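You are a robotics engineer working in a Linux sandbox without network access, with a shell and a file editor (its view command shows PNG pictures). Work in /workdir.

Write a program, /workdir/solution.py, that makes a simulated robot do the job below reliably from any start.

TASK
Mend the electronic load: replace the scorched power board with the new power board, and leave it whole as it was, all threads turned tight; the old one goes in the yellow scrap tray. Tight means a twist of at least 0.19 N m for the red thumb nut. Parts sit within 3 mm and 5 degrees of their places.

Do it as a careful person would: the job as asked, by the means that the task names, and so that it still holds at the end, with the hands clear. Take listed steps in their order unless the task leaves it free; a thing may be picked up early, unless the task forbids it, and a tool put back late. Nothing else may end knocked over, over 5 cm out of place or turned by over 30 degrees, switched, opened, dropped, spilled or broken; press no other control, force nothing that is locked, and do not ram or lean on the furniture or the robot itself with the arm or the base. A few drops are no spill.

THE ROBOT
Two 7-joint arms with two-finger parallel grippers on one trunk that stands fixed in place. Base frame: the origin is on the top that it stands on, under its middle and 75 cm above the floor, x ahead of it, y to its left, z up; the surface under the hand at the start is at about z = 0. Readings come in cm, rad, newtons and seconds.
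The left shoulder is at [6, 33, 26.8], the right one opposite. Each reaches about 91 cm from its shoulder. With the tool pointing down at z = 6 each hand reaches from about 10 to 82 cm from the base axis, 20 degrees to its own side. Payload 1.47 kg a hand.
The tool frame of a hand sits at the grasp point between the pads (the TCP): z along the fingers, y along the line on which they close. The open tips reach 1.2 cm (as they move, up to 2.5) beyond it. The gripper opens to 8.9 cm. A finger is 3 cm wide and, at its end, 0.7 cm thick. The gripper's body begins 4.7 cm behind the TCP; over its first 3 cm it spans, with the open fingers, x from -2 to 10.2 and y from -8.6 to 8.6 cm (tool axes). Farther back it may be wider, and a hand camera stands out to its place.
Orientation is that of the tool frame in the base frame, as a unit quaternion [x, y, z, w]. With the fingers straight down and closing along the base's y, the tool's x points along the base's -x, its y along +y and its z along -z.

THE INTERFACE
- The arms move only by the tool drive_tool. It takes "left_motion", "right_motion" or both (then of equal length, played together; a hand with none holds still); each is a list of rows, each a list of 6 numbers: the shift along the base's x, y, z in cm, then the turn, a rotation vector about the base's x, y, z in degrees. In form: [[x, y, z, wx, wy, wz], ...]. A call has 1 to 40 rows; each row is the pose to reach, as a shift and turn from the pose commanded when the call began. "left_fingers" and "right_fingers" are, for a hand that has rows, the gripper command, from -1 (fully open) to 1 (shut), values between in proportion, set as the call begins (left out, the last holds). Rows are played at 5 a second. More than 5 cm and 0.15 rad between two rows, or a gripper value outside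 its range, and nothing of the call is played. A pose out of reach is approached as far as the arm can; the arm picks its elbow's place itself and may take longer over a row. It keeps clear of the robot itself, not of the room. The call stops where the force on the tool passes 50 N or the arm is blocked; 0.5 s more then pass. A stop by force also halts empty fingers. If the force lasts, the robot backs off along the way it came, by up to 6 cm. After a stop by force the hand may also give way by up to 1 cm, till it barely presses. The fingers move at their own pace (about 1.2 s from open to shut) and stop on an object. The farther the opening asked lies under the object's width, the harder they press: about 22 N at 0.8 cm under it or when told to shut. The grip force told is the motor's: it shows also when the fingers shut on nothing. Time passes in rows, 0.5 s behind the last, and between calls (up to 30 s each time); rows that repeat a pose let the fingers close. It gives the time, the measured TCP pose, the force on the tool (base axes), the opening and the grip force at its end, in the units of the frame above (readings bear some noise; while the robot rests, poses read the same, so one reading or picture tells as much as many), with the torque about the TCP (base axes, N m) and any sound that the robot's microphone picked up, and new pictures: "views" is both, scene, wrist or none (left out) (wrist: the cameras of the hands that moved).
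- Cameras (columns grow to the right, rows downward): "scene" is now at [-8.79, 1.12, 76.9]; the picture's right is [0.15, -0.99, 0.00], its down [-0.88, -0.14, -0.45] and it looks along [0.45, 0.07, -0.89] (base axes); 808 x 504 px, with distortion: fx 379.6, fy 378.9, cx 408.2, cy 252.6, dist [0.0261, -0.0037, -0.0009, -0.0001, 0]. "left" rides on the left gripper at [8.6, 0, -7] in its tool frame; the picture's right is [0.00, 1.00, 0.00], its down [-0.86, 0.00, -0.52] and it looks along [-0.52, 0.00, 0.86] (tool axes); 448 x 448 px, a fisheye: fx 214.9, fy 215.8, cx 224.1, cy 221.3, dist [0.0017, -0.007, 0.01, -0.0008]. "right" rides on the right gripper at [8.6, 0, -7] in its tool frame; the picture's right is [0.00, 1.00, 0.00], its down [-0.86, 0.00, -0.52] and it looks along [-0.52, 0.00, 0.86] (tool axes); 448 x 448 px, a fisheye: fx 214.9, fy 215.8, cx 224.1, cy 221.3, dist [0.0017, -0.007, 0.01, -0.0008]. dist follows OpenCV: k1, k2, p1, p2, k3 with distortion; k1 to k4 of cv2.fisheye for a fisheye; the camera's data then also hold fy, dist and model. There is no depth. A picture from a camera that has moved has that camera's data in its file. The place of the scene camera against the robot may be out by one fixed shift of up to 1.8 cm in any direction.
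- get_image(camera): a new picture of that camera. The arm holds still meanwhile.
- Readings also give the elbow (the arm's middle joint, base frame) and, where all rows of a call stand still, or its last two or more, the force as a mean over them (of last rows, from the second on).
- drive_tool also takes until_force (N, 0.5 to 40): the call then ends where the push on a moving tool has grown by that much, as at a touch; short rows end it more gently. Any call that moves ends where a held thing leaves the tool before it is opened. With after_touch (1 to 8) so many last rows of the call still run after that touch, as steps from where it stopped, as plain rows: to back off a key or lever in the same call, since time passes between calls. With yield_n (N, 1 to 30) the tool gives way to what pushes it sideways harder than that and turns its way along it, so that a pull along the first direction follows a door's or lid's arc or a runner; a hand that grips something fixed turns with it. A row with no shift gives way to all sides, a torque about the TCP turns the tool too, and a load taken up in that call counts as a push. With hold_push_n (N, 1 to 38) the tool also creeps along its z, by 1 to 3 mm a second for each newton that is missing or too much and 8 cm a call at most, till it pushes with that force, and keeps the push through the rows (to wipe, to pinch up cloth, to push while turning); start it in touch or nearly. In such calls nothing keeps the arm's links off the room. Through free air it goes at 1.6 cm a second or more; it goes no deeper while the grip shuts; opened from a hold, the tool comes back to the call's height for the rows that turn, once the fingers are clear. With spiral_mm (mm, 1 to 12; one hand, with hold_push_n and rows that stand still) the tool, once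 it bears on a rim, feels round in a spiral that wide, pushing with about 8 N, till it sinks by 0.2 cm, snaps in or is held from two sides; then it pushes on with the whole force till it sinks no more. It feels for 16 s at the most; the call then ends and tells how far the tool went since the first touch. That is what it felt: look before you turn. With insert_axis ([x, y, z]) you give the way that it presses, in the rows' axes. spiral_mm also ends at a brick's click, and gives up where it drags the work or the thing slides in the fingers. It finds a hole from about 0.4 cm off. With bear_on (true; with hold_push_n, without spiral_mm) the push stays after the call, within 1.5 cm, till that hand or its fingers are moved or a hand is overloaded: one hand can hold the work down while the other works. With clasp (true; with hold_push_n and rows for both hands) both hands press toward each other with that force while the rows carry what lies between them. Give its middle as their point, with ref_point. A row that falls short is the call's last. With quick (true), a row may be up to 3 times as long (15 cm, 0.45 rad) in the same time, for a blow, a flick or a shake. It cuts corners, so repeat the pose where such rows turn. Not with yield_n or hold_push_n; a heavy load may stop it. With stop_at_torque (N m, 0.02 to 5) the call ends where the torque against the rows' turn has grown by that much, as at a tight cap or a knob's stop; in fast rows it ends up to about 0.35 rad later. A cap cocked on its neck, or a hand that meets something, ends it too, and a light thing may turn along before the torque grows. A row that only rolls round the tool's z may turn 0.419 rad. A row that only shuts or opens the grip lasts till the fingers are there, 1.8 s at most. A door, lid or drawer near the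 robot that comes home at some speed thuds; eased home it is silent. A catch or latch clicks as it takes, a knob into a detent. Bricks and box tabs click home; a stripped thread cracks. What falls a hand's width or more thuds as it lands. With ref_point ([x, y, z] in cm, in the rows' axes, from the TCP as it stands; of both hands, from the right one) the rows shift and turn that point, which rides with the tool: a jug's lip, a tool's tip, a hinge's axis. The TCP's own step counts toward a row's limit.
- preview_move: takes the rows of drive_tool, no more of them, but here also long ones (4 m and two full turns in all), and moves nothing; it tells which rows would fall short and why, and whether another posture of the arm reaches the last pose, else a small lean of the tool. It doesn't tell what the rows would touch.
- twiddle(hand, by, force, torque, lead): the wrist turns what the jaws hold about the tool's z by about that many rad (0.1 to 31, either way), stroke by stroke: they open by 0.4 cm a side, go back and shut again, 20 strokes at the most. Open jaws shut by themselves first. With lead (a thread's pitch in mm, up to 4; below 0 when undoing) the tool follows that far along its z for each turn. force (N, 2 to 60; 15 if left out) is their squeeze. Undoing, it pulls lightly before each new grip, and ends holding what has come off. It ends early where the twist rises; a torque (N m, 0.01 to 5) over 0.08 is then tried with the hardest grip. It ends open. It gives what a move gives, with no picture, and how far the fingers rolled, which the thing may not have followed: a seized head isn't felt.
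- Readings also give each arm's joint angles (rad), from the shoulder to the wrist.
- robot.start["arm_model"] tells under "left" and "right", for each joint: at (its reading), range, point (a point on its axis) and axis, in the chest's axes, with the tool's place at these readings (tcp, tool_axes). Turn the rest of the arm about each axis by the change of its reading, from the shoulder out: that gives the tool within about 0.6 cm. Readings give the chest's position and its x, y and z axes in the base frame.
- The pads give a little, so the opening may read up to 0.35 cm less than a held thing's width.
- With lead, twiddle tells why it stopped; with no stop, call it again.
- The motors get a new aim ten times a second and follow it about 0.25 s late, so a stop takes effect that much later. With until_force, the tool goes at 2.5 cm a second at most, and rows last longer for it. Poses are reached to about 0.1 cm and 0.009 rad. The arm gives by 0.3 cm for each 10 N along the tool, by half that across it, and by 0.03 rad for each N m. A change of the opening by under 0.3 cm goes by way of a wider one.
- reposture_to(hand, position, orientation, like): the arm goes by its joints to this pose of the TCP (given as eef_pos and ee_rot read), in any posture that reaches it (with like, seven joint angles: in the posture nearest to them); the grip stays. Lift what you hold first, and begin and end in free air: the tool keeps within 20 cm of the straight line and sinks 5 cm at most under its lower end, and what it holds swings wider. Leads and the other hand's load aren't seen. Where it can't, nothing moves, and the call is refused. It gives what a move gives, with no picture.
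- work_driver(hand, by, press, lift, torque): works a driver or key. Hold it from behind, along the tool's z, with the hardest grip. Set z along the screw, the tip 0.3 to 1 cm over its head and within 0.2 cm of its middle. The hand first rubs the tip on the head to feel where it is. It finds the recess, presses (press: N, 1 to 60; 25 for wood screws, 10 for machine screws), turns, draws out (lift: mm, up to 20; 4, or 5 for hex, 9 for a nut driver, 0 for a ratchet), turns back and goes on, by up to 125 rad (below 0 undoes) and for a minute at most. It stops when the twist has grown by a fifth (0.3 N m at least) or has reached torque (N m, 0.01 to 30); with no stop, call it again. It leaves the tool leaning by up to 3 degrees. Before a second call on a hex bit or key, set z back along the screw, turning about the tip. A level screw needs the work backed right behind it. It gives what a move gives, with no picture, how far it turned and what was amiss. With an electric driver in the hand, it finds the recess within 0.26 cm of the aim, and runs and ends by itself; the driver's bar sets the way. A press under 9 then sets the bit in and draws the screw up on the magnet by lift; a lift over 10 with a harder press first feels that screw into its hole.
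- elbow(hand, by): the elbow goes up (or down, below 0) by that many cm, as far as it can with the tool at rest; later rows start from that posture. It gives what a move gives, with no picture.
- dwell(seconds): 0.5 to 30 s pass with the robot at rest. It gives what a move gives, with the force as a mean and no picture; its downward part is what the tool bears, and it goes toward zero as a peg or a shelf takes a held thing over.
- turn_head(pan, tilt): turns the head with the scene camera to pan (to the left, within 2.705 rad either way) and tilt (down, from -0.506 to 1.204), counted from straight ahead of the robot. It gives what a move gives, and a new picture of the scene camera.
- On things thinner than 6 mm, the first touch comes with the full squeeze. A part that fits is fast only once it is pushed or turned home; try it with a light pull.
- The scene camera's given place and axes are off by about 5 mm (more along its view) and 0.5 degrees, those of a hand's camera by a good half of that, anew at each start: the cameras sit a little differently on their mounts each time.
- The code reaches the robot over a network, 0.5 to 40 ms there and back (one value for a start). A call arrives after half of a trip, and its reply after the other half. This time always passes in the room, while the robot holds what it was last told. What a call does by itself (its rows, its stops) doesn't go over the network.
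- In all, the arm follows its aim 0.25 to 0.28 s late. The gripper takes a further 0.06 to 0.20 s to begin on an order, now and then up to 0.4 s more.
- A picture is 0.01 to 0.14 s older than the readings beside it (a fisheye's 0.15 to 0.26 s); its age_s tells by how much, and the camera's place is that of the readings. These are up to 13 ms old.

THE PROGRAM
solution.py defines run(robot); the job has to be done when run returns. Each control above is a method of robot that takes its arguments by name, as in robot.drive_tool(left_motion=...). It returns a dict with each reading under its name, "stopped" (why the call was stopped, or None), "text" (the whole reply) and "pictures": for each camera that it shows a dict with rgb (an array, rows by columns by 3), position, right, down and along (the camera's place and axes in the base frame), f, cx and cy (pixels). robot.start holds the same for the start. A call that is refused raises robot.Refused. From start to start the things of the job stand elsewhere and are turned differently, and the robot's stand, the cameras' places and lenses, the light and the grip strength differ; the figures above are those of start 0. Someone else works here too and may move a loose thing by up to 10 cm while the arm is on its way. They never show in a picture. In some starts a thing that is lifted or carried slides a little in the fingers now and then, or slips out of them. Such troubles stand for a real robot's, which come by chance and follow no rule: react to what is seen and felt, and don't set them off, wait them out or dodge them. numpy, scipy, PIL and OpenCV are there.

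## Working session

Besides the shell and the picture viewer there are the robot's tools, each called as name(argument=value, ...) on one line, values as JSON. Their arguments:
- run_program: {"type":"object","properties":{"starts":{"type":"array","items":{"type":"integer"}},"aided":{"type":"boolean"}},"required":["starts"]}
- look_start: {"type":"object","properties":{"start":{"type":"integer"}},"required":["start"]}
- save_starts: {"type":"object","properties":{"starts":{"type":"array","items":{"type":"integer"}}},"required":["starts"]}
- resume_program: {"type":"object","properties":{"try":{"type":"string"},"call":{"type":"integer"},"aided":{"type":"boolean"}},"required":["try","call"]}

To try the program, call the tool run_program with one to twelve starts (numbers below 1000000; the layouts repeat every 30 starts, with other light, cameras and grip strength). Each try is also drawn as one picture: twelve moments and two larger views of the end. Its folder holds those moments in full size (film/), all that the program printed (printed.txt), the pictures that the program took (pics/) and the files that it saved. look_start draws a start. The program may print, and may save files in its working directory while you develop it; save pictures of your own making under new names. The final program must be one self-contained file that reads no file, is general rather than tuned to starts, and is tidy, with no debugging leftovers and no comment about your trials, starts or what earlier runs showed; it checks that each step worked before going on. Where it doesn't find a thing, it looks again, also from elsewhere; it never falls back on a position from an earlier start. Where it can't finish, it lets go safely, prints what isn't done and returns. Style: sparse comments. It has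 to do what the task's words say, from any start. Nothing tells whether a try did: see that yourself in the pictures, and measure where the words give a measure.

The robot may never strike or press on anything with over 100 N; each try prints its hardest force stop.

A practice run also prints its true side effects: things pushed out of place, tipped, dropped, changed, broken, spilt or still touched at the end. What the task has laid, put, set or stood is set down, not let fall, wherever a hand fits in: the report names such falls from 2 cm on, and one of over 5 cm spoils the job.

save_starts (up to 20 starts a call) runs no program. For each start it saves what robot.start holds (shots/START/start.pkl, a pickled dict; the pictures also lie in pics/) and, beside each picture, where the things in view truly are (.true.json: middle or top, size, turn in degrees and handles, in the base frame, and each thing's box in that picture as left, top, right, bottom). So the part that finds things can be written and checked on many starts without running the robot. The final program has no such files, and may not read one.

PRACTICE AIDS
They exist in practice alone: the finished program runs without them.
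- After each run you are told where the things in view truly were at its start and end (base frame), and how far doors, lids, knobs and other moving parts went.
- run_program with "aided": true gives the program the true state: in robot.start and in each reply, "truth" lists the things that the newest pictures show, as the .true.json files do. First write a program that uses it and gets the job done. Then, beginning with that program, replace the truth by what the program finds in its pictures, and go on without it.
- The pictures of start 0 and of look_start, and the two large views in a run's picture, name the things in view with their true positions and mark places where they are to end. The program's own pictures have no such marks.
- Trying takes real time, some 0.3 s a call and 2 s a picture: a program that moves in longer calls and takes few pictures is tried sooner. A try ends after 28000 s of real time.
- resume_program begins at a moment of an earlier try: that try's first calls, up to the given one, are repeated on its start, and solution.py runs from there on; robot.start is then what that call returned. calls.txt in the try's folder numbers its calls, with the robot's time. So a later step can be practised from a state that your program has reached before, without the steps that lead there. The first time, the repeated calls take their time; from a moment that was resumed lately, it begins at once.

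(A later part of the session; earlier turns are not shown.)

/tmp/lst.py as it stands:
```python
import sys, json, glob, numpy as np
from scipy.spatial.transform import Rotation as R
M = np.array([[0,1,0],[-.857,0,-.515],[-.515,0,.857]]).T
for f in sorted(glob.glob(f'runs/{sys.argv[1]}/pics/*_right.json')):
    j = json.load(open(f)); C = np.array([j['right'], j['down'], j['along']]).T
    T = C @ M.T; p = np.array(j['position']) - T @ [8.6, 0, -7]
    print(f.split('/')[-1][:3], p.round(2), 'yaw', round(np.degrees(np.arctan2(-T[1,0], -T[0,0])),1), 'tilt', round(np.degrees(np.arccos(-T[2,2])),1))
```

run_program(starts=[411,412,414,415,416,417,418,419,420,427,437,443])

```text
start 411: the program ran to its end; ended at 787 s after 547 calls; force stops 0; side effects: none; picture: runs/036_start411/film.png
truly, at the start (base frame, cm): new power board middle [17.8, 20.9, 0.9], turned 16.0 degrees; heat sink middle [37.4, 19.0, 6.5], turned -90.0 degrees; cooling fan middle [37.4, 19.0, 9.0], turned -90.0 degrees; white spacer middle [37.4, 13.4, 6.9], turned -90.0 degrees; red thumb nut middle [37.4, 24.6, 9.4], turned -90.0 degrees; red thumb nut middle [37.4, 13.4, 9.4], turned -90.0 degrees; scorched power board middle [36.0, 19.0, 5.5], turned -90.0 degrees; scrap top [43.0, 4.0, 0.4], turned -90.0 degrees; round buzzer middle [45.5, -8.9, 1.9], turned -90.0 degrees; orange cube relay middle [40.5, -8.9, 2.9], turned -90.0 degrees; yellow scrap tray middle [43.0, 4.0, 1.4], turned -90.0 degrees; purple driver module middle [45.5, -14.1, 2.1], turned -90.0 degrees; three-way terminal middle [40.5, -14.1, 2.1], turned -90.0 degrees; red driver module middle [35.5, -8.9, 2.1], turned -90.0 degrees; four-way terminal middle [35.5, -14.1, 2.1], turned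 -90.0 degrees; foam pad middle [35.5, -11.5, 0.8], turned -90.0 degrees
truly, at the end (base frame, cm): new power board middle [36.0, 18.9, 5.5], turned -90.0 degrees; heat sink middle [37.4, 19.0, 6.5], turned -90.0 degrees; cooling fan middle [37.4, 18.9, 9.0], turned -90.0 degrees; white spacer middle [37.4, 13.3, 6.9], turned -50.0 degrees; red thumb nut middle [37.4, 24.5, 9.4], turned 172.0 degrees; red thumb nut middle [37.4, 13.3, 9.4], turned 85.0 degrees; scorched power board middle [44.0, 3.9, 1.3], turned -90.0 degrees; scrap top [43.0, 4.0, 0.4], turned -90.0 degrees; blue cube relay middle [30.5, -8.9, 2.9], turned -90.0 degrees; blue cube relay middle [25.5, -8.9, 2.9], turned -90.0 degrees; yellow flat fuse middle [30.5, -14.1, 2.1], turned -90.0 degrees; red driver module middle [35.5, -8.9, 2.1], turned -90.0 degrees; two-way terminal middle [25.5, -14.1, 2.1], turned -90.0 degrees; four-way terminal middle [35.5, -14.1, 2.1], turned -90.0 degrees; orange cube relay middle [40.5, -8.9, 2.9], turned -90.0 degrees; foam pad middle [35.5, -11.5, 0.8], turned -90.0 degrees
The load is mended.

start 412: the program ran to its end; ended at 816 s after 566 calls; force stops 0; side effects: none; picture: runs/036_start412/film.png
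truly, at the start (base frame, cm): new power board middle [18.0, 9.2, 0.9], turned -14.0 degrees; heat sink middle [32.4, 19.0, 6.5], turned -90.0 degrees; cooling fan middle [32.4, 19.0, 9.0], turned -90.0 degrees; red thumb nut middle [32.4, 24.6, 9.4], turned -90.0 degrees; red thumb nut middle [32.4, 13.4, 9.4], turned -90.0 degrees; scorched power board middle [31.0, 19.0, 5.5], turned -90.0 degrees; scrap top [38.0, 4.0, 0.4], turned -90.0 degrees; yellow scrap tray middle [38.0, 4.0, 1.4], turned -90.0 degrees; orange cube relay middle [35.5, -8.9, 2.9], turned -90.0 degrees; round buzzer middle [40.5, -8.9, 1.9], turned -90.0 degrees; electronic load middle [31.0, 19.0, 4.6], turned -90.0 degrees; red driver module middle [30.5, -8.9, 2.1], turned -90.0 degrees; electronic load leaflet middle [60.7, 17.9, 13.3], turned -92.0 degrees; blue cube relay middle [25.5, -8.9, 2.9], turned -90.0 degrees; purple driver module middle [40.5, -14.1, 2.1], turned -90.0 degrees; three-way terminal middle [35.5, -14.1, 2.1], turned -90.0 degrees
truly, at the end (base frame, cm): new power board middle [30.9, 19.0, 5.5], turned -90.0 degrees; heat sink middle [32.4, 19.0, 6.5], turned -90.0 degrees; cooling fan middle [32.4, 19.0, 9.0], turned -91.0 degrees; white spacer middle [32.4, 13.4, 6.9], turned -70.0 degrees; red thumb nut middle [32.4, 24.6, 9.4], turned 147.0 degrees; red thumb nut middle [32.4, 13.4, 9.4], turned 67.0 degrees; scorched power board middle [39.2, 4.0, 1.3], turned -90.0 degrees; scrap top [38.0, 4.0, 0.4], turned -90.0 degrees; blue cube relay middle [25.5, -8.9, 2.9], turned -90.0 degrees; orange cube relay middle [35.5, -8.9, 2.9], turned -90.0 degrees; red driver module middle [30.5, -8.9, 2.1], turned -90.0 degrees; four-way terminal middle [30.5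, -14.1, 2.1], turned -90.0 degrees; yellow flat fuse middle [25.5, -14.1, 2.1], turned -90.0 degrees; blue cube relay middle [20.5, -8.9, 2.9], turned -90.0 degrees; foam pad middle [30.5, -11.5, 0.8], turned -90.0 degrees; three-way terminal middle [35.5, -14.1, 2.1], turned -90.0 degrees
The load is mended.

start 414: the program ran to its end; ended at 825 s after 569 calls; force stops 0; side effects: none; picture: runs/036_start414/film.png
truly, at the start (base frame, cm): new power board middle [21.7, 12.7, 0.9], turned -176.0 degrees; heat sink middle [37.4, 19.0, 6.5], turned -90.0 degrees; cooling fan middle [37.4, 19.0, 9.0], turned -90.0 degrees; white spacer middle [37.4, 13.4, 6.9], turned -90.0 degrees; red thumb nut middle [37.4, 24.6, 9.4], turned -90.0 degrees; red thumb nut middle [37.4, 13.4, 9.4], turned -90.0 degrees; scorched power board middle [36.0, 19.0, 5.5], turned -90.0 degrees; scrap top [43.0, 4.0, 0.4], turned -90.0 degrees; yellow scrap tray middle [43.0, 4.0, 1.4], turned -90.0 degrees; orange cube relay middle [40.5, -8.9, 2.9], turned -90.0 degrees; round buzzer middle [45.5, -8.9, 1.9], turned -90.0 degrees; red driver module middle [35.5, -8.9, 2.1], turned -90.0 degrees; electronic load middle [36.0, 19.0, 4.6], turned -90.0 degrees; purple driver module middle [45.5, -14.1, 2.1], turned -90.0 degrees; three-way terminal middle [40.5, -14.1, 2.1], turned -90.0 degrees; blue cube relay middle [30.5, -8.9, 2.9], turned -90.0 degrees
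truly, at the end (base frame, cm): new power board middle [35.9, 19.0, 5.5], turned -91.0 degrees; heat sink middle [37.4, 19.0, 6.5], turned -91.0 degrees; cooling fan middle [37.4, 19.0, 9.0], turned -91.0 degrees; white spacer middle [37.3, 13.4, 6.9], turned -51.0 degrees; red thumb nut middle [37.4, 24.5, 9.4], turned 132.0 degrees; red thumb nut middle [37.3, 13.3, 9.4], turned 77.0 degrees; scorched power board middle [44.1, 4.0, 1.3], turned -90.0 degrees; scrap top [43.0, 4.0, 0.4], turned -90.0 degrees; blue cube relay middle [30.5, -8.9, 2.9], turned -90.0 degrees; blue cube relay middle [25.5, -8.9, 2.9], turned -90.0 degrees; yellow flat fuse middle [30.5, -14.1, 2.1], turned -90.0 degrees; red driver module middle [35.5, -8.9, 2.1], turned -90.0 degrees; two-way terminal middle [25.5, -14.1, 2.1], turned -90.0 degrees; four-way terminal middle [35.5, -14.1, 2.1], turned -90.0 degrees; orange cube relay middle [40.5, -8.9, 2.9], turned -90.0 degrees; foam pad middle [35.5, -11.5, 0.8], turned -90.0 degrees
The load is mended.

start 415: the program ran to its end; ended at 845 s after 594 calls; force stops 0; side effects: none; picture: runs/036_start415/film.png
truly, at the start (base frame, cm): new power board middle [22.3, 4.2, 0.9], turned -81.0 degrees; heat sink middle [37.4, 19.0, 6.5], turned -90.0 degrees; cooling fan middle [37.4, 19.0, 9.0], turned -90.0 degrees; white spacer middle [37.4, 13.4, 6.9], turned -90.0 degrees; red thumb nut middle [37.4, 24.6, 9.4], turned -90.0 degrees; red thumb nut middle [37.4, 13.4, 9.4], turned -90.0 degrees; scorched power board middle [36.0, 19.0, 5.5], turned -90.0 degrees; scrap top [43.0, 4.0, 0.4], turned -90.0 degrees; round buzzer middle [45.5, -8.9, 1.9], turned -90.0 degrees; purple driver module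 middle [45.5, -14.1, 2.1], turned -90.0 degrees; orange cube relay middle [40.5, -8.9, 2.9], turned -90.0 degrees; three-way terminal middle [40.5, -14.1, 2.1], turned -90.0 degrees; yellow scrap tray middle [43.0, 4.0, 1.4], turned -90.0 degrees; relay controller leaflet middle [63.9, -30.0, 13.3], turned -90.0 degrees; red driver module middle [35.5, -8.9, 2.1], turned -90.0 degrees; four-way terminal middle [35.5, -14.1, 2.1], turned -90.0 degrees
truly, at the end (base frame, cm): new power board middle [36.0, 18.8, 5.5], turned -91.0 degrees; heat sink middle [37.4, 18.8, 6.5], turned -91.0 degrees; cooling fan middle [37.4, 18.8, 9.0], turned -92.0 degrees; white spacer middle [37.3, 13.1, 6.9], turned -52.0 degrees; red thumb nut middle [37.5, 24.4, 9.4], turned 102.0 degrees; red thumb nut middle [37.3, 13.2, 9.4], turned 155.0 degrees; scorched power board middle [44.2, 4.0, 1.3], turned -90.0 degrees; scrap top [43.0, 4.0, 0.4], turned -90.0 degrees; blue cube relay middle [30.5, -8.9, 2.9], turned -90.0 degrees; blue cube relay middle [25.5, -8.9, 2.9], turned -90.0 degrees; yellow flat fuse middle [30.5, -14.1, 2.1], turned -90.0 degrees; red driver module middle [35.5, -8.9, 2.1], turned -90.0 degrees; two-way terminal middle [25.5, -14.1, 2.1], turned -90.0 degrees; four-way terminal middle [35.5, -14.1, 2.1], turned -90.0 degrees; orange cube relay middle [40.5, -8.9, 2.9], turned -90.0 degrees; foam pad middle [35.5, -11.5, 0.8], turned -90.0 degrees
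fan: it slipped out of the fingers
The load is mended.

start 416: the program ran to its end; ended at 810 s after 556 calls; force stops 0; side effects: none; picture: runs/036_start416/film.png
truly, at the start (base frame, cm): new power board middle [17.9, 5.6, 0.9], turned 119.0 degrees; heat sink middle [37.4, 19.0, 6.5], turned -90.0 degrees; cooling fan middle [37.4, 19.0, 9.0], turned -90.0 degrees; red thumb nut middle [37.4, 24.6, 9.4], turned -90.0 degrees; red thumb nut middle [37.4, 13.4, 9.4], turned -90.0 degrees; scorched power board middle [36.0, 19.0, 5.5], turned -90.0 degrees; scrap top [43.0, 4.0, 0.4], turned -90.0 degrees; electronic load leaflet middle [61.3, 13.9, 13.3], turned -88.0 degrees; orange cube relay middle [40.5, -8.9, 2.9], turned -90.0 degrees; round buzzer middle [45.5, -8.9, 1.9], turned -90.0 degrees; yellow scrap tray middle [43.0, 4.0, 1.4], turned -90.0 degrees; red driver module middle [35.5, -8.9, 2.1], turned -90.0 degrees; purple driver module middle [45.5, -14.1, 2.1], turned -90.0 degrees; three-way terminal middle [40.5, -14.1, 2.1], turned -90.0 degrees; blue cube relay middle [30.5, -8.9, 2.9], turned -90.0 degrees; four-way terminal middle [35.5, -14.1, 2.1], turned -90.0 degrees
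truly, at the end (base frame, cm): new power board middle [36.1, 18.9, 5.5], turned -90.0 degrees; heat sink middle [37.4, 19.0, 6.5], turned -91.0 degrees; cooling fan middle [37.5, 18.9, 9.0], turned -90.0 degrees; white spacer middle [37.4, 13.4, 6.9], turned -50.0 degrees; red thumb nut middle [37.4, 24.5, 9.4], turned 72.0 degrees; red thumb nut middle [37.4, 13.3, 9.4], turned 155.0 degrees; scorched power board middle [44.0, 4.0, 1.3], turned -90.0 degrees; scrap top [43.0, 4.0, 0.4], turned -90.0 degrees; blue cube relay middle [30.5, -8.9, 2.9], turned -90.0 degrees; blue cube relay middle [25.5, -8.9, 2.9], turned -90.0 degrees; yellow flat fuse middle [30.5, -14.1, 2.1], turned -90.0 degrees; red driver module middle [35.5, -8.9, 2.1], turned -90.0 degrees; two-way terminal middle [25.5, -14.1, 2.1], turned -90.0 degrees; four-way terminal middle [35.5, -14.1, 2.1], turned -90.0 degrees; orange cube relay middle [40.5, -8.9, 2.9], turned -90.0 degrees; foam pad middle [35.5, -11.5, 0.8], turned -90.0 degrees
The load is mended.

start 417: the program ran to its end; ended at 875 s after 605 calls; force stops 0; side effects: none; picture: runs/036_start417/film.png
truly, at the start (base frame, cm): new power board middle [33.8, 1.6, 0.9], turned -94.0 degrees; heat sink middle [37.4, 19.0, 6.5], turned -90.0 degrees; cooling fan middle [37.4, 19.0, 9.0], turned -90.0 degrees; white spacer middle [37.4, 13.4, 6.9], turned -90.0 degrees; red thumb nut middle [37.4, 24.6, 9.4], turned -90.0 degrees; red thumb nut middle [37.4, 13.4, 9.4], turned -90.0 degrees; scorched power board middle [36.0, 19.0, 5.5], turned -90.0 degrees; scrap top [22.0, 13.8, 0.4], turned 164.0 degrees; orange cube relay middle [40.5, -8.9, 2.9], turned -90.0 degrees; round buzzer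 middle [45.5, -8.9, 1.9], turned -90.0 degrees; purple driver module middle [45.5, -14.1, 2.1], turned -90.0 degrees; red driver module middle [35.5, -8.9, 2.1], turned -90.0 degrees; electronic load leaflet middle [53.5, 19.1, 13.3], turned -90.0 degrees; three-way terminal middle [40.5, -14.1, 2.1], turned -90.0 degrees; blue cube relay middle [30.5, -8.9, 2.9], turned -90.0 degrees; four-way terminal middle [35.5, -14.1, 2.1], turned -90.0 degrees
truly, at the end (base frame, cm): new power board middle [36.0, 18.9, 5.5], turned -91.0 degrees; heat sink middle [37.4, 18.9, 6.5], turned -91.0 degrees; cooling fan middle [37.4, 18.8, 9.0], turned -91.0 degrees; white spacer middle [37.4, 13.3, 6.9], turned -90.0 degrees; red thumb nut middle [37.4, 24.5, 9.4], turned 35.0 degrees; red thumb nut middle [37.4, 13.3, 9.4], turned -27.0 degrees; scorched power board middle [21.8, 12.5, 1.3], turned 176.0 degrees; scrap top [22.0, 13.8, 0.4], turned 164.0 degrees; blue cube relay middle [30.5, -8.9, 2.9], turned -90.0 degrees; blue cube relay middle [25.5, -8.9, 2.9], turned -90.0 degrees; yellow flat fuse middle [30.5, -14.1, 2.1], turned -90.0 degrees; red driver module middle [35.5, -8.9, 2.1], turned -90.0 degrees; two-way terminal middle [25.5, -14.1, 2.1], turned -90.0 degrees; four-way terminal middle [35.5, -14.1, 2.1], turned -90.0 degrees; orange cube relay middle [40.5, -8.9, 2.9], turned -90.0 degrees; foam pad middle [35.5, -11.5, 0.8], turned -90.0 degrees
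The load is mended.

start 418: the program ran to its end; ended at 851 s after 588 calls; force stops 0; side effects: none; picture: runs/036_start418/film.png
truly, at the start (base frame, cm): new power board middle [1.1, 12.2, 0.9], turned 51.0 degrees; heat sink middle [27.4, 19.0, 6.5], turned -90.0 degrees; cooling fan middle [27.4, 19.0, 9.0], turned -90.0 degrees; red thumb nut middle [27.4, 24.6, 9.4], turned -90.0 degrees; red thumb nut middle [27.4, 13.4, 9.4], turned -90.0 degrees; scorched power board middle [26.0, 19.0, 5.5], turned -90.0 degrees; scrap top [33.0, 4.0, 0.4], turned -90.0 degrees; electronic load leaflet middle [53.2, 15.0, 13.3], turned -98.0 degrees; yellow scrap tray middle [33.0, 4.0, 1.4], turned -90.0 degrees; orange cube relay middle [30.5, -8.9, 2.9], turned -90.0 degrees; round buzzer middle [35.5, -8.9, 1.9], turned -90.0 degrees; electronic load middle [26.0, 19.0, 4.6], turned -90.0 degrees; red driver module middle [25.5, -8.9, 2.1], turned -90.0 degrees; purple driver module middle [35.5, -14.1, 2.1], turned -90.0 degrees; three-way terminal middle [30.5, -14.1, 2.1], turned -90.0 degrees; blue cube relay middle [20.5, -8.9, 2.9], turned -90.0 degrees
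truly, at the end (base frame, cm): new power board middle [26.0, 18.9, 5.5], turned -91.0 degrees; heat sink middle [27.4, 18.9, 6.5], turned -90.0 degrees; cooling fan middle [27.4, 19.0, 9.0], turned -91.0 degrees; white spacer middle [27.4, 13.3, 6.9], turned -47.0 degrees; red thumb nut middle [27.4, 24.5, 9.4], turned 18.0 degrees; red thumb nut middle [27.4, 13.3, 9.4], turned 153.0 degrees; scorched power board middle [34.0, 4.1, 1.3], turned -90.0 degrees; scrap top [33.0, 4.0, 0.4], turned -90.0 degrees; orange cube relay middle [30.5, -8.9, 2.9], turned -90.0 degrees; red driver module middle [25.5, -8.9, 2.1], turned -90.0 degrees; round buzzer middle [35.5, -8.9, 1.9], turned -90.0 degrees; three-way terminal middle [30.5, -14.1, 2.1], turned -90.0 degrees; blue cube relay middle [20.5, -8.9, 2.9], turned -90.0 degrees; four-way terminal middle [25.5, -14.1, 2.1], turned -90.0 degrees; purple driver module middle [35.5, -14.1, 2.1], turned -90.0 degrees; foam pad middle [25.5, -11.5, 0.8], turned -90.0 degrees
The load is mended.

start 419: the program ran to its end; ended at 854 s after 576 calls; force stops 0; side effects: none; picture: runs/036_start419/film.png
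truly, at the start (base frame, cm): new power board middle [23.0, 13.6, 0.9], turned 119.0 degrees; heat sink middle [37.4, 19.0, 6.5], turned -90.0 degrees; cooling fan middle [37.4, 19.0, 9.0], turned -90.0 degrees; white spacer middle [37.4, 13.4, 6.9], turned -90.0 degrees; red thumb nut middle [37.4, 24.6, 9.4], turned -90.0 degrees; red thumb nut middle [37.4, 13.4, 9.4], turned -90.0 degrees; scorched power board middle [36.0, 19.0, 5.5], turned -90.0 degrees; scrap top [43.0, 4.0, 0.4], turned -90.0 degrees; orange cube relay middle [40.5, -8.9, 2.9], turned -90.0 degrees; blue cube relay middle [30.5, -8.9, 2.9], turned -90.0 degrees; red driver module middle [35.5, -8.9, 2.1], turned -90.0 degrees; round buzzer middle [45.5, -8.9, 1.9], turned -90.0 degrees; three-way terminal middle [40.5, -14.1, 2.1], turned -90.0 degrees; four-way terminal middle [35.5, -14.1, 2.1], turned -90.0 degrees; blue cube relay middle [25.5, -8.9, 2.9], turned -90.0 degrees; purple driver module middle [45.5, -14.1, 2.1], turned -90.0 degrees
truly, at the end (base frame, cm): new power board middle [35.9, 18.7, 5.5], turned -89.0 degrees; heat sink middle [37.3, 18.8, 6.5], turned -88.0 degrees; cooling fan middle [37.3, 18.7, 9.0], turned -89.0 degrees; white spacer middle [37.5, 13.2, 6.9], turned -48.0 degrees; red thumb nut middle [37.1, 24.4, 9.4], turned 128.0 degrees; red thumb nut middle [37.5, 13.2, 9.4], turned 73.0 degrees; scorched power board middle [44.1, 4.0, 1.3], turned -90.0 degrees; scrap top [43.0, 4.0, 0.4], turned -90.0 degrees; blue cube relay middle [30.5, -8.9, 2.9], turned -90.0 degrees; blue cube relay middle [25.5, -8.9, 2.9], turned -90.0 degrees; yellow flat fuse middle [30.5, -14.1, 2.1], turned -90.0 degrees; red driver module middle [35.5, -8.9,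 2.1], turned -90.0 degrees; two-way terminal middle [25.5, -14.1, 2.1], turned -90.0 degrees; four-way terminal middle [35.5, -14.1, 2.1], turned -90.0 degrees; orange cube relay middle [40.5, -8.9, 2.9], turned -90.0 degrees; foam pad middle [35.5, -11.5, 0.8], turned -90.0 degrees
fan: it slipped out of the fingers
The load is mended.

start 420: the program ran to its end; ended at 794 s after 552 calls; force stops 0; side effects: none; picture: runs/036_start420/film.png
truly, at the start (base frame, cm): new power board middle [15.1, 5.9, 0.9], turned 93.0 degrees; heat sink middle [37.4, 19.0, 6.5], turned -90.0 degrees; cooling fan middle [37.4, 19.0, 9.0], turned -90.0 degrees; red thumb nut middle [37.4, 24.6, 9.4], turned -90.0 degrees; red thumb nut middle [37.4, 13.4, 9.4], turned -90.0 degrees; scorched power board middle [36.0, 19.0, 5.5], turned -90.0 degrees; scrap top [43.0, 4.0, 0.4], turned -90.0 degrees; orange cube relay middle [40.5, -8.9, 2.9], turned -90.0 degrees; round buzzer middle [45.5, -8.9, 1.9], turned -90.0 degrees; yellow scrap tray middle [43.0, 4.0, 1.4], turned -90.0 degrees; electronic load leaflet middle [62.6, 16.8, 13.3], turned -85.0 degrees; red driver module middle [35.5, -8.9, 2.1], turned -90.0 degrees; purple driver module middle [45.5, -14.1, 2.1], turned -90.0 degrees; three-way terminal middle [40.5, -14.1, 2.1], turned -90.0 degrees; blue cube relay middle [30.5, -8.9, 2.9], turned -90.0 degrees; four-way terminal middle [35.5, -14.1, 2.1], turned -90.0 degrees
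truly, at the end (base frame, cm): new power board middle [36.0, 19.1, 5.5], turned -90.0 degrees; heat sink middle [37.4, 19.1, 6.5], turned -91.0 degrees; cooling fan middle [37.4, 19.1, 9.0], turned -91.0 degrees; white spacer middle [37.3, 13.5, 6.9], turned -90.0 degrees; red thumb nut middle [37.4, 24.7, 9.4], turned 130.0 degrees; red thumb nut middle [37.4, 13.5, 9.4], turned 128.0 degrees; scorched power board middle [44.1, 4.0, 1.3], turned -90.0 degrees; scrap top [43.0, 4.0, 0.4], turned -90.0 degrees; blue cube relay middle [30.5, -8.9, 2.9], turned -90.0 degrees; blue cube relay middle [25.5, -8.9, 2.9], turned -90.0 degrees; yellow flat fuse middle [30.5, -14.1, 2.1], turned -90.0 degrees; red driver module middle [35.5, -8.9, 2.1], turned -90.0 degrees; two-way terminal middle [25.5, -14.1, 2.1], turned -90.0 degrees; four-way terminal middle [35.5, -14.1, 2.1], turned -90.0 degrees; orange cube relay middle [40.5, -8.9, 2.9], turned -90.0 degrees; foam pad middle [35.5, -11.5, 0.8], turned -90.0 degrees
heat sink: something is in the way of the heat sink
The load is mended.

start 427: the program ran to its end; ended at 957 s after 696 calls; force stops 0; side effects: ld base was pushed out of place; picture: runs/036_start427/film.png
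truly, at the start (base frame, cm): new power board middle [18.3, 29.5, 0.9], turned 71.0 degrees; heat sink middle [32.4, 29.0, 6.5], turned -90.0 degrees; cooling fan middle [32.4, 29.0, 9.0], turned -90.0 degrees; white spacer middle [32.4, 23.4, 6.9], turned -90.0 degrees; red thumb nut middle [32.4, 34.6, 9.4], turned -90.0 degrees; red thumb nut middle [32.4, 23.4, 9.4], turned -90.0 degrees; scorched power board middle [31.0, 29.0, 5.5], turned -90.0 degrees; scrap top [12.7, 11.0, 0.4], turned -94.0 degrees; orange cube relay middle [35.5, 1.1, 2.9], turned -90.0 degrees; round buzzer middle [40.5, 1.1, 1.9], turned -90.0 degrees; electronic load middle [31.0, 29.0, 4.6], turned -90.0 degrees; purple driver module middle [40.5, -4.1, 2.1], turned -90.0 degrees; electronic load leaflet middle [57.0, 26.3, 13.3], turned -83.0 degrees; three-way terminal middle [35.5, -4.1, 2.1], turned -90.0 degrees; red driver module middle [30.5, 1.1, 2.1], turned -90.0 degrees; blue cube relay middle [25.5, 1.1, 2.9], turned -90.0 degrees
truly, at the end (base frame, cm): new power board middle [29.4, 19.1, 5.5], turned -60.0 degrees; heat sink middle [30.6, 19.7, 6.5], turned -60.0 degrees; cooling fan middle [30.6, 19.7, 9.0], turned -61.0 degrees; white spacer middle [27.8, 24.7, 6.9], turned -60.0 degrees; white spacer middle [33.3, 14.9, 6.9], turned -37.0 degrees; red thumb nut middle [27.8, 24.6, 10.1], turned -87.0 degrees; red thumb nut middle [33.3, 14.9, 9.4], turned -56.0 degrees; scorched power board middle [13.4, 10.8, 1.3], turned -95.0 degrees; scrap top [12.7, 11.0, 0.4], turned -94.0 degrees; four-way terminal middle [30.5, -4.1, 2.1], turned -90.0 degrees; yellow flat fuse middle [25.5, -4.1, 2.1], turned -90.0 degrees; three-way terminal middle [35.5, -4.1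, 2.1], turned -90.0 degrees; blue cube relay middle [25.5, 1.1, 2.9], turned -90.0 degrees; orange cube relay middle [35.5, 1.1, 2.9], turned -90.0 degrees; red driver module middle [30.5, 1.1, 2.1], turned -90.0 degrees; foam pad middle [30.5, -1.5, 0.8], turned -90.0 degrees
new board: the new board needs another grip
left nut: the hand did not get where it was sent
left nut: the hand did not get where it was sent
left nut: the hand did not get where it was sent
left nut: it slipped out of the fingers
left nut: the left nut is stuck
left nut: the hand did not get where it was sent
Not done: screw on the left nut.

start 437: the program ran to its end; ended at 836 s after 577 calls; force stops 0; side effects: none; picture: runs/036_start437/film.png
truly, at the start (base frame, cm): new power board middle [3.3, 17.0, 0.9], turned -131.0 degrees; heat sink middle [27.4, 19.0, 6.5], turned -90.0 degrees; cooling fan middle [27.4, 19.0, 9.0], turned -90.0 degrees; red thumb nut middle [27.4, 24.6, 9.4], turned -90.0 degrees; red thumb nut middle [27.4, 13.4, 9.4], turned -90.0 degrees; scorched power board middle [26.0, 19.0, 5.5], turned -90.0 degrees; scrap top [33.0, 4.0, 0.4], turned -90.0 degrees; electronic load leaflet middle [57.8, 16.2, 13.3], turned -91.0 degrees; yellow scrap tray middle [33.0, 4.0, 1.4], turned -90.0 degrees; round buzzer middle [35.5, -8.9, 1.9], turned -90.0 degrees; electronic load middle [26.0, 19.0, 4.6], turned -90.0 degrees; orange cube relay middle [30.5, -8.9, 2.9], turned -90.0 degrees; purple driver module middle [35.5, -14.1, 2.1], turned -90.0 degrees; red driver module middle [25.5, -8.9, 2.1], turned -90.0 degrees; three-way terminal middle [30.5, -14.1, 2.1], turned -90.0 degrees; blue cube relay middle [20.5, -8.9, 2.9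], turned -90.0 degrees
truly, at the end (base frame, cm): new power board middle [26.0, 18.9, 5.5], turned -89.0 degrees; heat sink middle [27.3, 19.0, 6.5], turned -88.0 degrees; cooling fan middle [27.4, 19.0, 9.0], turned -89.0 degrees; white spacer middle [27.5, 13.3, 6.9], turned -50.0 degrees; red thumb nut middle [27.2, 24.5, 9.4], turned 15.0 degrees; red thumb nut middle [27.5, 13.3, 9.4], turned 153.0 degrees; scorched power board middle [34.0, 4.0, 1.3], turned -90.0 degrees; scrap top [33.0, 4.0, 0.4], turned -90.0 degrees; orange cube relay middle [30.5, -8.9, 2.9], turned -90.0 degrees; red driver module middle [25.5, -8.9, 2.1], turned -90.0 degrees; round buzzer middle [35.5, -8.9, 1.9], turned -90.0 degrees; three-way terminal middle [30.5, -14.1, 2.1], turned -90.0 degrees; blue cube relay middle [20.5, -8.9, 2.9], turned -90.0 degrees; four-way terminal middle [25.5, -14.1, 2.1], turned -90.0 degrees; purple driver module middle [35.5, -14.1, 2.1], turned -90.0 degrees; foam pad middle [25.5, -11.5, 0.8], turned -90.0 degrees
The load is mended.

start 443: the program ran to its end; ended at 838 s after 583 calls; force stops 0; side effects: none; picture: runs/036_start443/film.png
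truly, at the start (base frame, cm): new power board middle [3.6, 12.1, 0.9], turned 6.0 degrees; heat sink middle [27.4, 19.0, 6.5], turned -90.0 degrees; cooling fan middle [27.4, 19.0, 9.0], turned -90.0 degrees; white spacer middle [27.4, 24.6, 6.9], turned -90.0 degrees; white spacer middle [27.4, 13.4, 6.9], turned -90.0 degrees; red thumb nut middle [27.4, 24.6, 9.4], turned -90.0 degrees; red thumb nut middle [27.4, 13.4, 9.4], turned -90.0 degrees; scorched power board middle [26.0, 19.0, 5.5], turned -90.0 degrees; scrap top [24.0, 3.0, 0.4], turned -94.0 degrees; electronic load leaflet middle [45.3, 17.3, 13.3], turned -94.0 degrees; electronic load middle [26.0, 19.0, 4.6], turned -90.0 degrees; round buzzer middle [35.5, -8.9, 1.9], turned -90.0 degrees; orange cube relay middle [30.5, -8.9, 2.9], turned -90.0 degrees; purple driver module middle [35.5, -14.1, 2.1], turned -90.0 degrees; three-way terminal middle [30.5, -14.1, 2.1], turned -90.0 degrees; red driver module middle [25.5, -8.9, 2.1], turned -90.0 degrees
truly, at the end (base frame, cm): new power board middle [26.0, 18.9, 5.5], turned -91.0 degrees; heat sink middle [27.4, 18.9, 6.5], turned -92.0 degrees; cooling fan middle [27.4, 18.8, 9.0], turned -91.0 degrees; white spacer middle [27.6, 24.5, 6.9], turned -52.0 degrees; white spacer middle [27.3, 13.2, 6.9], turned -69.0 degrees; red thumb nut middle [27.5, 24.5, 9.4], turned -30.0 degrees; red thumb nut middle [27.3, 13.3, 9.4], turned 160.0 degrees; scorched power board middle [25.1, 3.0, 1.3], turned -94.0 degrees; scrap top [24.0, 3.0, 0.4], turned -94.0 degrees; orange cube relay middle [30.5, -8.9, 2.9], turned -90.0 degrees; red driver module middle [25.5, -8.9, 2.1], turned -90.0 degrees; round buzzer middle [35.5, -8.9, 1.9],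 turned -90.0 degrees; three-way terminal middle [30.5, -14.1, 2.1], turned -90.0 degrees; blue cube relay middle [20.5, -8.9, 2.9], turned -90.0 degrees; four-way terminal middle [25.5, -14.1, 2.1], turned -90.0 degrees; purple driver module middle [35.5, -14.1, 2.1], turned -90.0 degrees
The load is mended.
```

```bash
cd /workdir; python3 /tmp/lst.py 036_start427 | tail -16; awk '{printf "%s:%s%s ", $1, substr($4,1,1), $2} NR%12==0{print ""}' runs/036_start427/calls.txt | tail -14; ls runs/036_start427/pics/*.png | wc -l; grep -c get_image runs/036_start427/calls.txt; grep get_image runs/036_start427/calls.txt | tail -16
```

```text
501 [32.31 34.05 13.91] yaw -90.4 tilt 8.1
508 [32.4  34.11 12.39] yaw -90.4 tilt 7.8
513 [30.87  8.03  6.15] yaw -90.6 tilt 1.1
521 [32.34 28.82 13.19] yaw -0.7 tilt 0.9
528 [32.31 28.95 14.32] yaw -0.6 tilt 1.2
536 [13.9   0.84  6.54] yaw -160.2 tilt 0.9
546 [32.39 23.31 13.71] yaw 28.9 tilt 1.0
612 [32.28 23.24 14.79] yaw -15.7 tilt 1.1
624 [20.24 20.55  6.7 ] yaw -40.3 tilt 13.8
636 [32.98 33.8  13.74] yaw -51.3 tilt 14.0
670 [32.8  34.02 13.76] yaw -55.8 tilt 14.3
690 [34.4  30.44 16.06] yaw -19.9 tilt 1.2
698 [25.44 22.57 16.07] yaw -109.9 tilt 0.9
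702 [28.75 31.24 16.  ] yaw 160.2 tilt 1.1
708 [35.03 29.71 16.09] yaw 100.1 tilt 1.0
714 [32.5  35.24 15.8 ] yaw -54.8 tilt 13.9
529:d808.6 530:d810.7 531:d812.5 532:d813.6 533:d815.7 534:d818.0 535:d819.3 536:d821.5 537:d823.2 538:d824.1 539:d826.2 540:d828.5 
541:d829.6 542:d831.1 543:d832.0 544:d833.9 545:d835.2 546:d836.0 547:d836.7 548:d837.5 549:d838.2 550:d838.9 551:d839.6 552:d840.4 
553:d841.1 554:d841.8 555:d842.5 556:d843.2 557:d844.4 558:d846.1 559:d847.2 560:g847.2 561:p847.3 562:p847.3 563:p847.3 564:p847.3 
565:p847.4 566:p847.4 567:p847.4 568:p847.4 569:p847.4 570:p847.4 571:d850.4 572:g850.4 573:d851.5 574:d853.5 575:d854.8 576:d855.9 
577:p855.9 578:p856.0 579:p856.0 580:p856.0 581:d864.5 582:d865.6 583:g865.7 584:d867.0 585:d868.5 586:d872.2 587:d873.5 588:d875.8 
589:d876.9 590:d878.0 591:d879.4 592:p879.4 593:p879.4 594:p879.4 595:p879.4 596:p879.4 597:p879.4 598:p879.5 599:p879.5 600:p879.5 
601:p879.5 602:p879.5 603:d881.1 604:d882.6 605:p882.6 606:p882.6 607:p882.7 608:p882.7 609:p882.7 610:p882.7 611:p882.8 612:p882.8 
613:p882.8 614:p882.8 615:p882.9 616:d884.2 617:g884.2 618:p886.1 619:p886.1 620:d887.4 621:d889.1 622:d890.5 623:p890.5 624:p890.5 
625:p890.5 626:p890.5 627:p890.5 628:p890.5 629:p890.6 630:p890.6 631:p890.6 632:p890.6 633:p890.6 634:p890.7 635:d893.6 636:d894.7 
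637:g894.7 638:p894.8 639:p894.8 640:p894.8 641:p894.8 642:p894.8 643:d898.3 644:g898.4 645:p901.1 646:p901.1 647:d904.6 648:g904.6 
649:p907.9 650:p907.9 651:p907.9 652:p907.9 653:d910.7 654:g910.7 655:p914.9 656:p914.9 657:p914.9 658:d921.0 659:d922.8 660:g922.8 
661:d923.9 662:d925.8 663:d927.1 664:d928.3 665:d929.3 666:d930.5 667:d931.5 668:d932.7 669:d933.7 670:d935.0 671:d936.0 672:d937.2 
673:d938.2 674:d939.4 675:d940.4 676:d941.7 677:p941.7 678:p941.7 679:p941.7 680:p941.7 681:p941.7 682:p941.8 683:p941.8 684:p941.8 
685:p941.8 686:p941.8 687:p941.9 688:d943.6 689:d945.1 690:p945.1 691:p945.2 692:d949.2 693:d950.5 694:d952.6 695:p952.6 696:d956.8 
63
59
452 689.9 s get_image
459 705.1 s get_image
464 708.9 s get_image
472 720.1 s get_image
478 728.3 s get_image
486 737.5 s get_image
496 750.7 s get_image
560 847.2 s get_image
572 850.4 s get_image
583 865.7 s get_image
617 884.2 s get_image
637 894.7 s get_image
644 898.4 s get_image
648 904.6 s get_image
654 910.7 s get_image
660 922.8 s get_image
```

View /workdir/runs/036_start427/film.png

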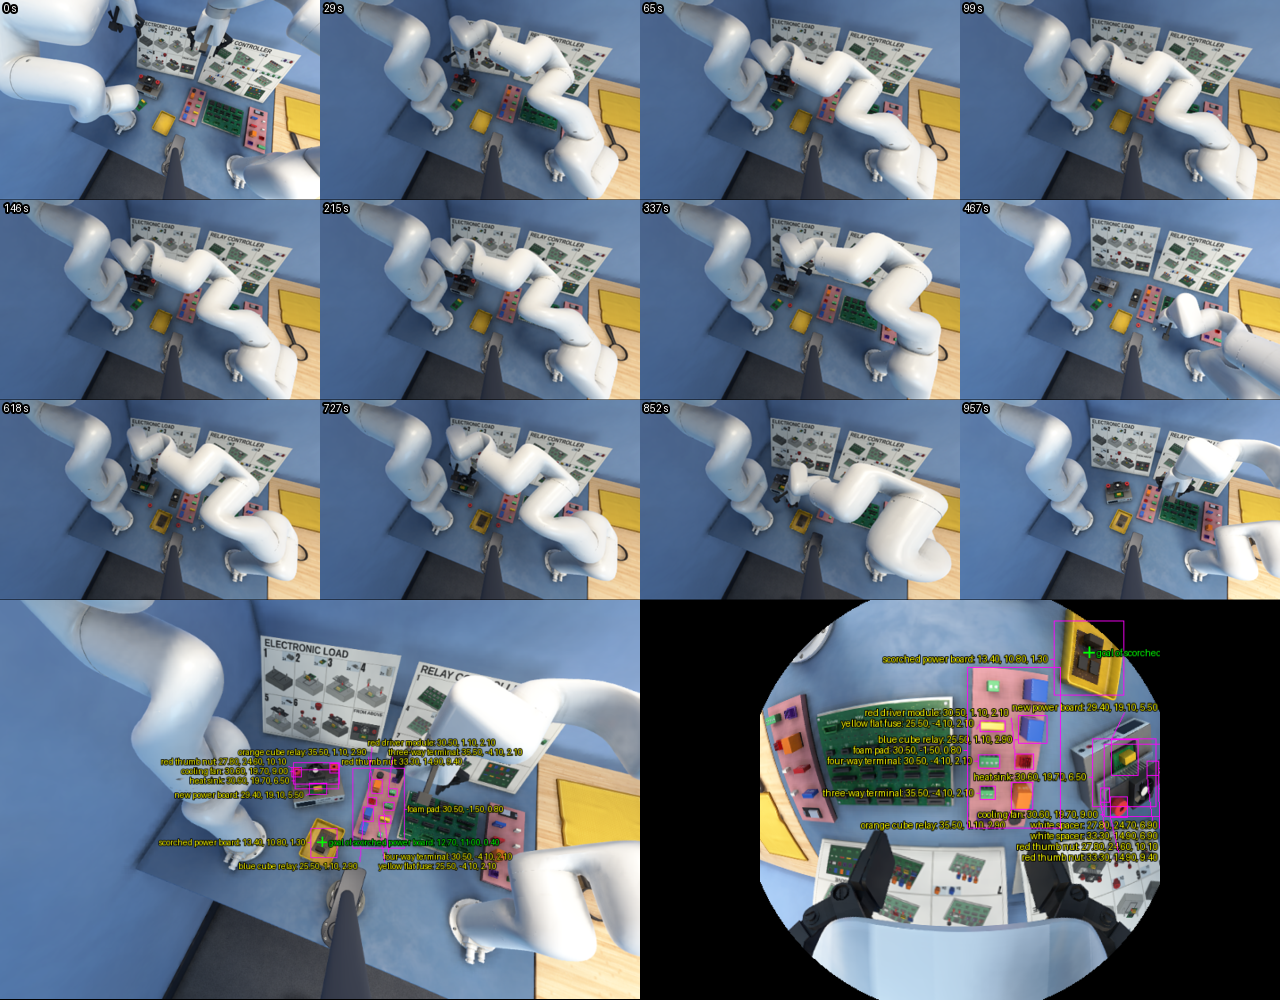

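```bash
cd /workdir; awk '$1>=650 && $1<=720' runs/029_start157/notes.txt | cut -c1-210; echo; awk '$1>=570 && $1<=610' runs/031_start187/notes.txt | cut -c1-210
```

```text
 651   55  924.8 twists [-0.01 -0.02  0.02 -0.01  0.01 -0.03  0.04  0.05  0.02  0.05  0.06  0.07  0.06  0.12  0.14  0.09  0.2   0.17  0.13  0.27  0.19  0.23  0.12  0.1   0.11  0.08  0.19  0.12  0.11  0.01  0.07
 654   55  928.6 go [32.35 23.26 14.68] -8 err [-0.11  0.22  0.21] [-0.3  -0.19  0.11] None
 655   56  928.6 spot load [0.95] [30.99 28.82 -0.  ] -0.6 0.07
 655   56  928.6 seat right nut 0.91 [-0.01  0.01 -0.02] [-0.14  0.47  0.  ]
 655   56  928.6 STEP screw on the left nut
 657   56  928.6 arc left nut [   6.   -170.84  -38.84]
 659   56  928.6 grasp left nut [340   6   0   0]
 660   56  928.6 travel 0 10 top 14.7
 661   56  931.6 go [20.23 20.84  6.42] -20 err [-0.49 -0.13  0.92] [0.13 0.15 0.21] None
 662   57  931.6 spot left nut [1.02] [20.02 20.93 -0.  ] -1.5 0.03
 663   57  932.8 go [20.26 20.84  5.92] -20 err [-0.1   0.06  0.32] [0.13 0.15 0.21] None
 669   57  937.1 travel 2 43 top 18.0
 671   57  946.8 ODD [('right hand out of reach, approached as far as the arm can', 'row 2 (row 2: the arm is stretched; short by 0.3 cm and 0.0 rad)')]
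 672   57  947.7 go [32.11 31.13 14.09] -40 err [0. 0. 0.] [0. 0. 0.] out of reach
 672   57  947.7 TROUBLE left nut the hand did not get where it was sent
 676   57  949.8 arc left nut [  10.   -182.84  -38.84]
 679   57  949.8 travel 2 43 top 18.0
 681   57  959.3 ODD [('right hand out of reach, approached as far as the arm can', 'row 2 (row 2: the arm is stretched; short by 0.4 cm and 0.0 rad)')]
 682   57  960.4 go [32.12 31.19 14.24] -39 err [0. 0. 0.] [0. 0. 0.] out of reach
 682   57  960.4 TROUBLE left nut the hand did not get where it was sent
 687   57  962.6 arc left nut [  14.   -170.84  -38.84]
 689   57  962.6 travel 0 7 top 17.2
 690   57  966.4 go [32.62 34.3  13.59] -39 err [-1.79 -1.63  0.59] [ 0.1   0.17 -0.03] None
 691   58  966.4 hold left nut [0.3  0.34] [ 0.17 -0.01 -0.03] [0.   3.82 0.  ]
 691   58  966.4 spot load [0.94] [30.91 28.9  -0.  ] -0.5 0.1
 692   58  967.7 go [32.57 34.32 12.89] -39 err [-0.05 -1.04 -0.01] [ 0.1   0.17 -0.07] None
 697   58  967.7 TROUBLE left nut there is no free way for the hand
 698   58  968.5 ODD [('right hand out of reach, approached as far as the arm can', 'row 1 (row 1: the arm is stretched; short by 0.4 cm and 0.0 rad)')]
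 704   58  974.0 arc left nut [  10.   -170.84  -38.84]
 707   58  974.0 travel 2 43 top 18.0
 709   58  986.1 go [32.57 34.32 13.59] -39 err [ 0.55 -0.54  1.09] [ 0.06 -0.3   0.06] None
 710   59  986.1 hold left nut [0.4  0.44] [ 0.11 -0.01 -0.03] [ 0.    3.97 -0.  ]
 710   59  986.1 spot load [0.96] [30.93 28.89 -0.  ] -0.4 0.04
 711   59  987.3 go [32.56 34.33 12.89] -39 err [0.52 0.08 0.79] [ 0.18  0.03 -0.02] None
 712   59  988.9 touch 0.74 [0.58 0.32]
 716   59  999.6 go [32.73 34.2  12.58] -39 err [0.55 0.75 1.03] [-0.16  0.05 -0.19] None
 718   59 1004.9 stroke 9.048 None [-0.5, 2.8, 0.0] [-0.02, 0.03, 0.02]
 720   59 1010.5 go [32.73 34.2  12.53] -39 err [ 0.25 -0.35  0.19] [-0.07 -0.12  0.16] None

 570   50  876.8 spot load [0.97] [31.09 29.01 -0.  ] -0.6 0.12
 570   50  876.8 seat right nut 0.92 [-0.01  0.02  0.02] [0.03 0.53 0.02]
 570   50  876.8 STEP screw on the left nut
 574   50  876.8 arc left nut [  14.   -171.07  -51.07]
 575   50  876.8 grasp left nut [320  14   0   0]
 576   50  876.8 travel 0 10 top 14.7
 577   50  880.1 go [20.38 20.69  6.54] -40 err [ 0.42 -0.66  0.34] [0.06 0.03 0.14] None
 578   51  880.1 spot left nut [1.] [19.91 21.07 -0.  ] -2.5 0.01
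 579   51  881.4 go [20.37 20.68  6.04] -40 err [-0.1  -0.15 -0.16] [0.06 0.03 0.14] None
 585   51  885.6 travel 2 41 top 18.0
 587   51  895.6 go [32.88 34.14 13.75] -51 err [-0.08  0.71 -0.01] [-0.13 -0.03 -0.06] None
 588   52  895.6 hold left nut [0.49 0.49] [-0.03  0.01  0.07] [-0.    1.16  0.  ]
 588   52  895.6 spot load [0.98] [31.02 29.05 -0.  ] -0.2 0.09
 589   52  896.9 go [32.84 34.16 13.05] -51 err [ 0.06  0.01 -0.51] [-0.03 -0.08 -0.17] None
 590   52  898.4 touch 0.76 [-0.31 -0.16]
 594   52  909.3 go [32.85 34.16 12.65] -51 err [ 0.15  0.02 -0.32] [ 0.02 -0.23 -0.19] None
 596   52  914.0 stroke 9.075 None [0.6, 0.0, -0.4] [0.0, 0.08, 0.02]
 598   52  919.5 go [32.85 34.16 12.61] -51 err [-0.25  0.12 -0.31] [ 0.03  0.   -0.01] None
 600   52  924.4 stroke 9.033 None [-1.0, -1.0, -0.9] [0.16, 0.01, -0.02]
 602   52  929.7 go [32.85 34.16 12.57] -51 err [0.05 0.12 0.41] [ 0.07 -0.13 -0.18] None
 604   52  934.5 stroke 8.991 None [-1.2, 0.8, -0.4] [-0.04, -0.01, 0.03]
 606   52  940.0 go [32.85 34.16 12.53] -51 err [-0.05  0.32  0.83] [ 0.04 -0.    0.09] None
 608   52  944.9 stroke 8.95 None [-1.6, -0.5, 2.0] [-0.01, 0.05, -0.02]
 610   52  950.0 go [32.85 34.16 12.49] -51 err [-0.15  0.02  0.04] [-0.11 -0.08  0.25] None
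```

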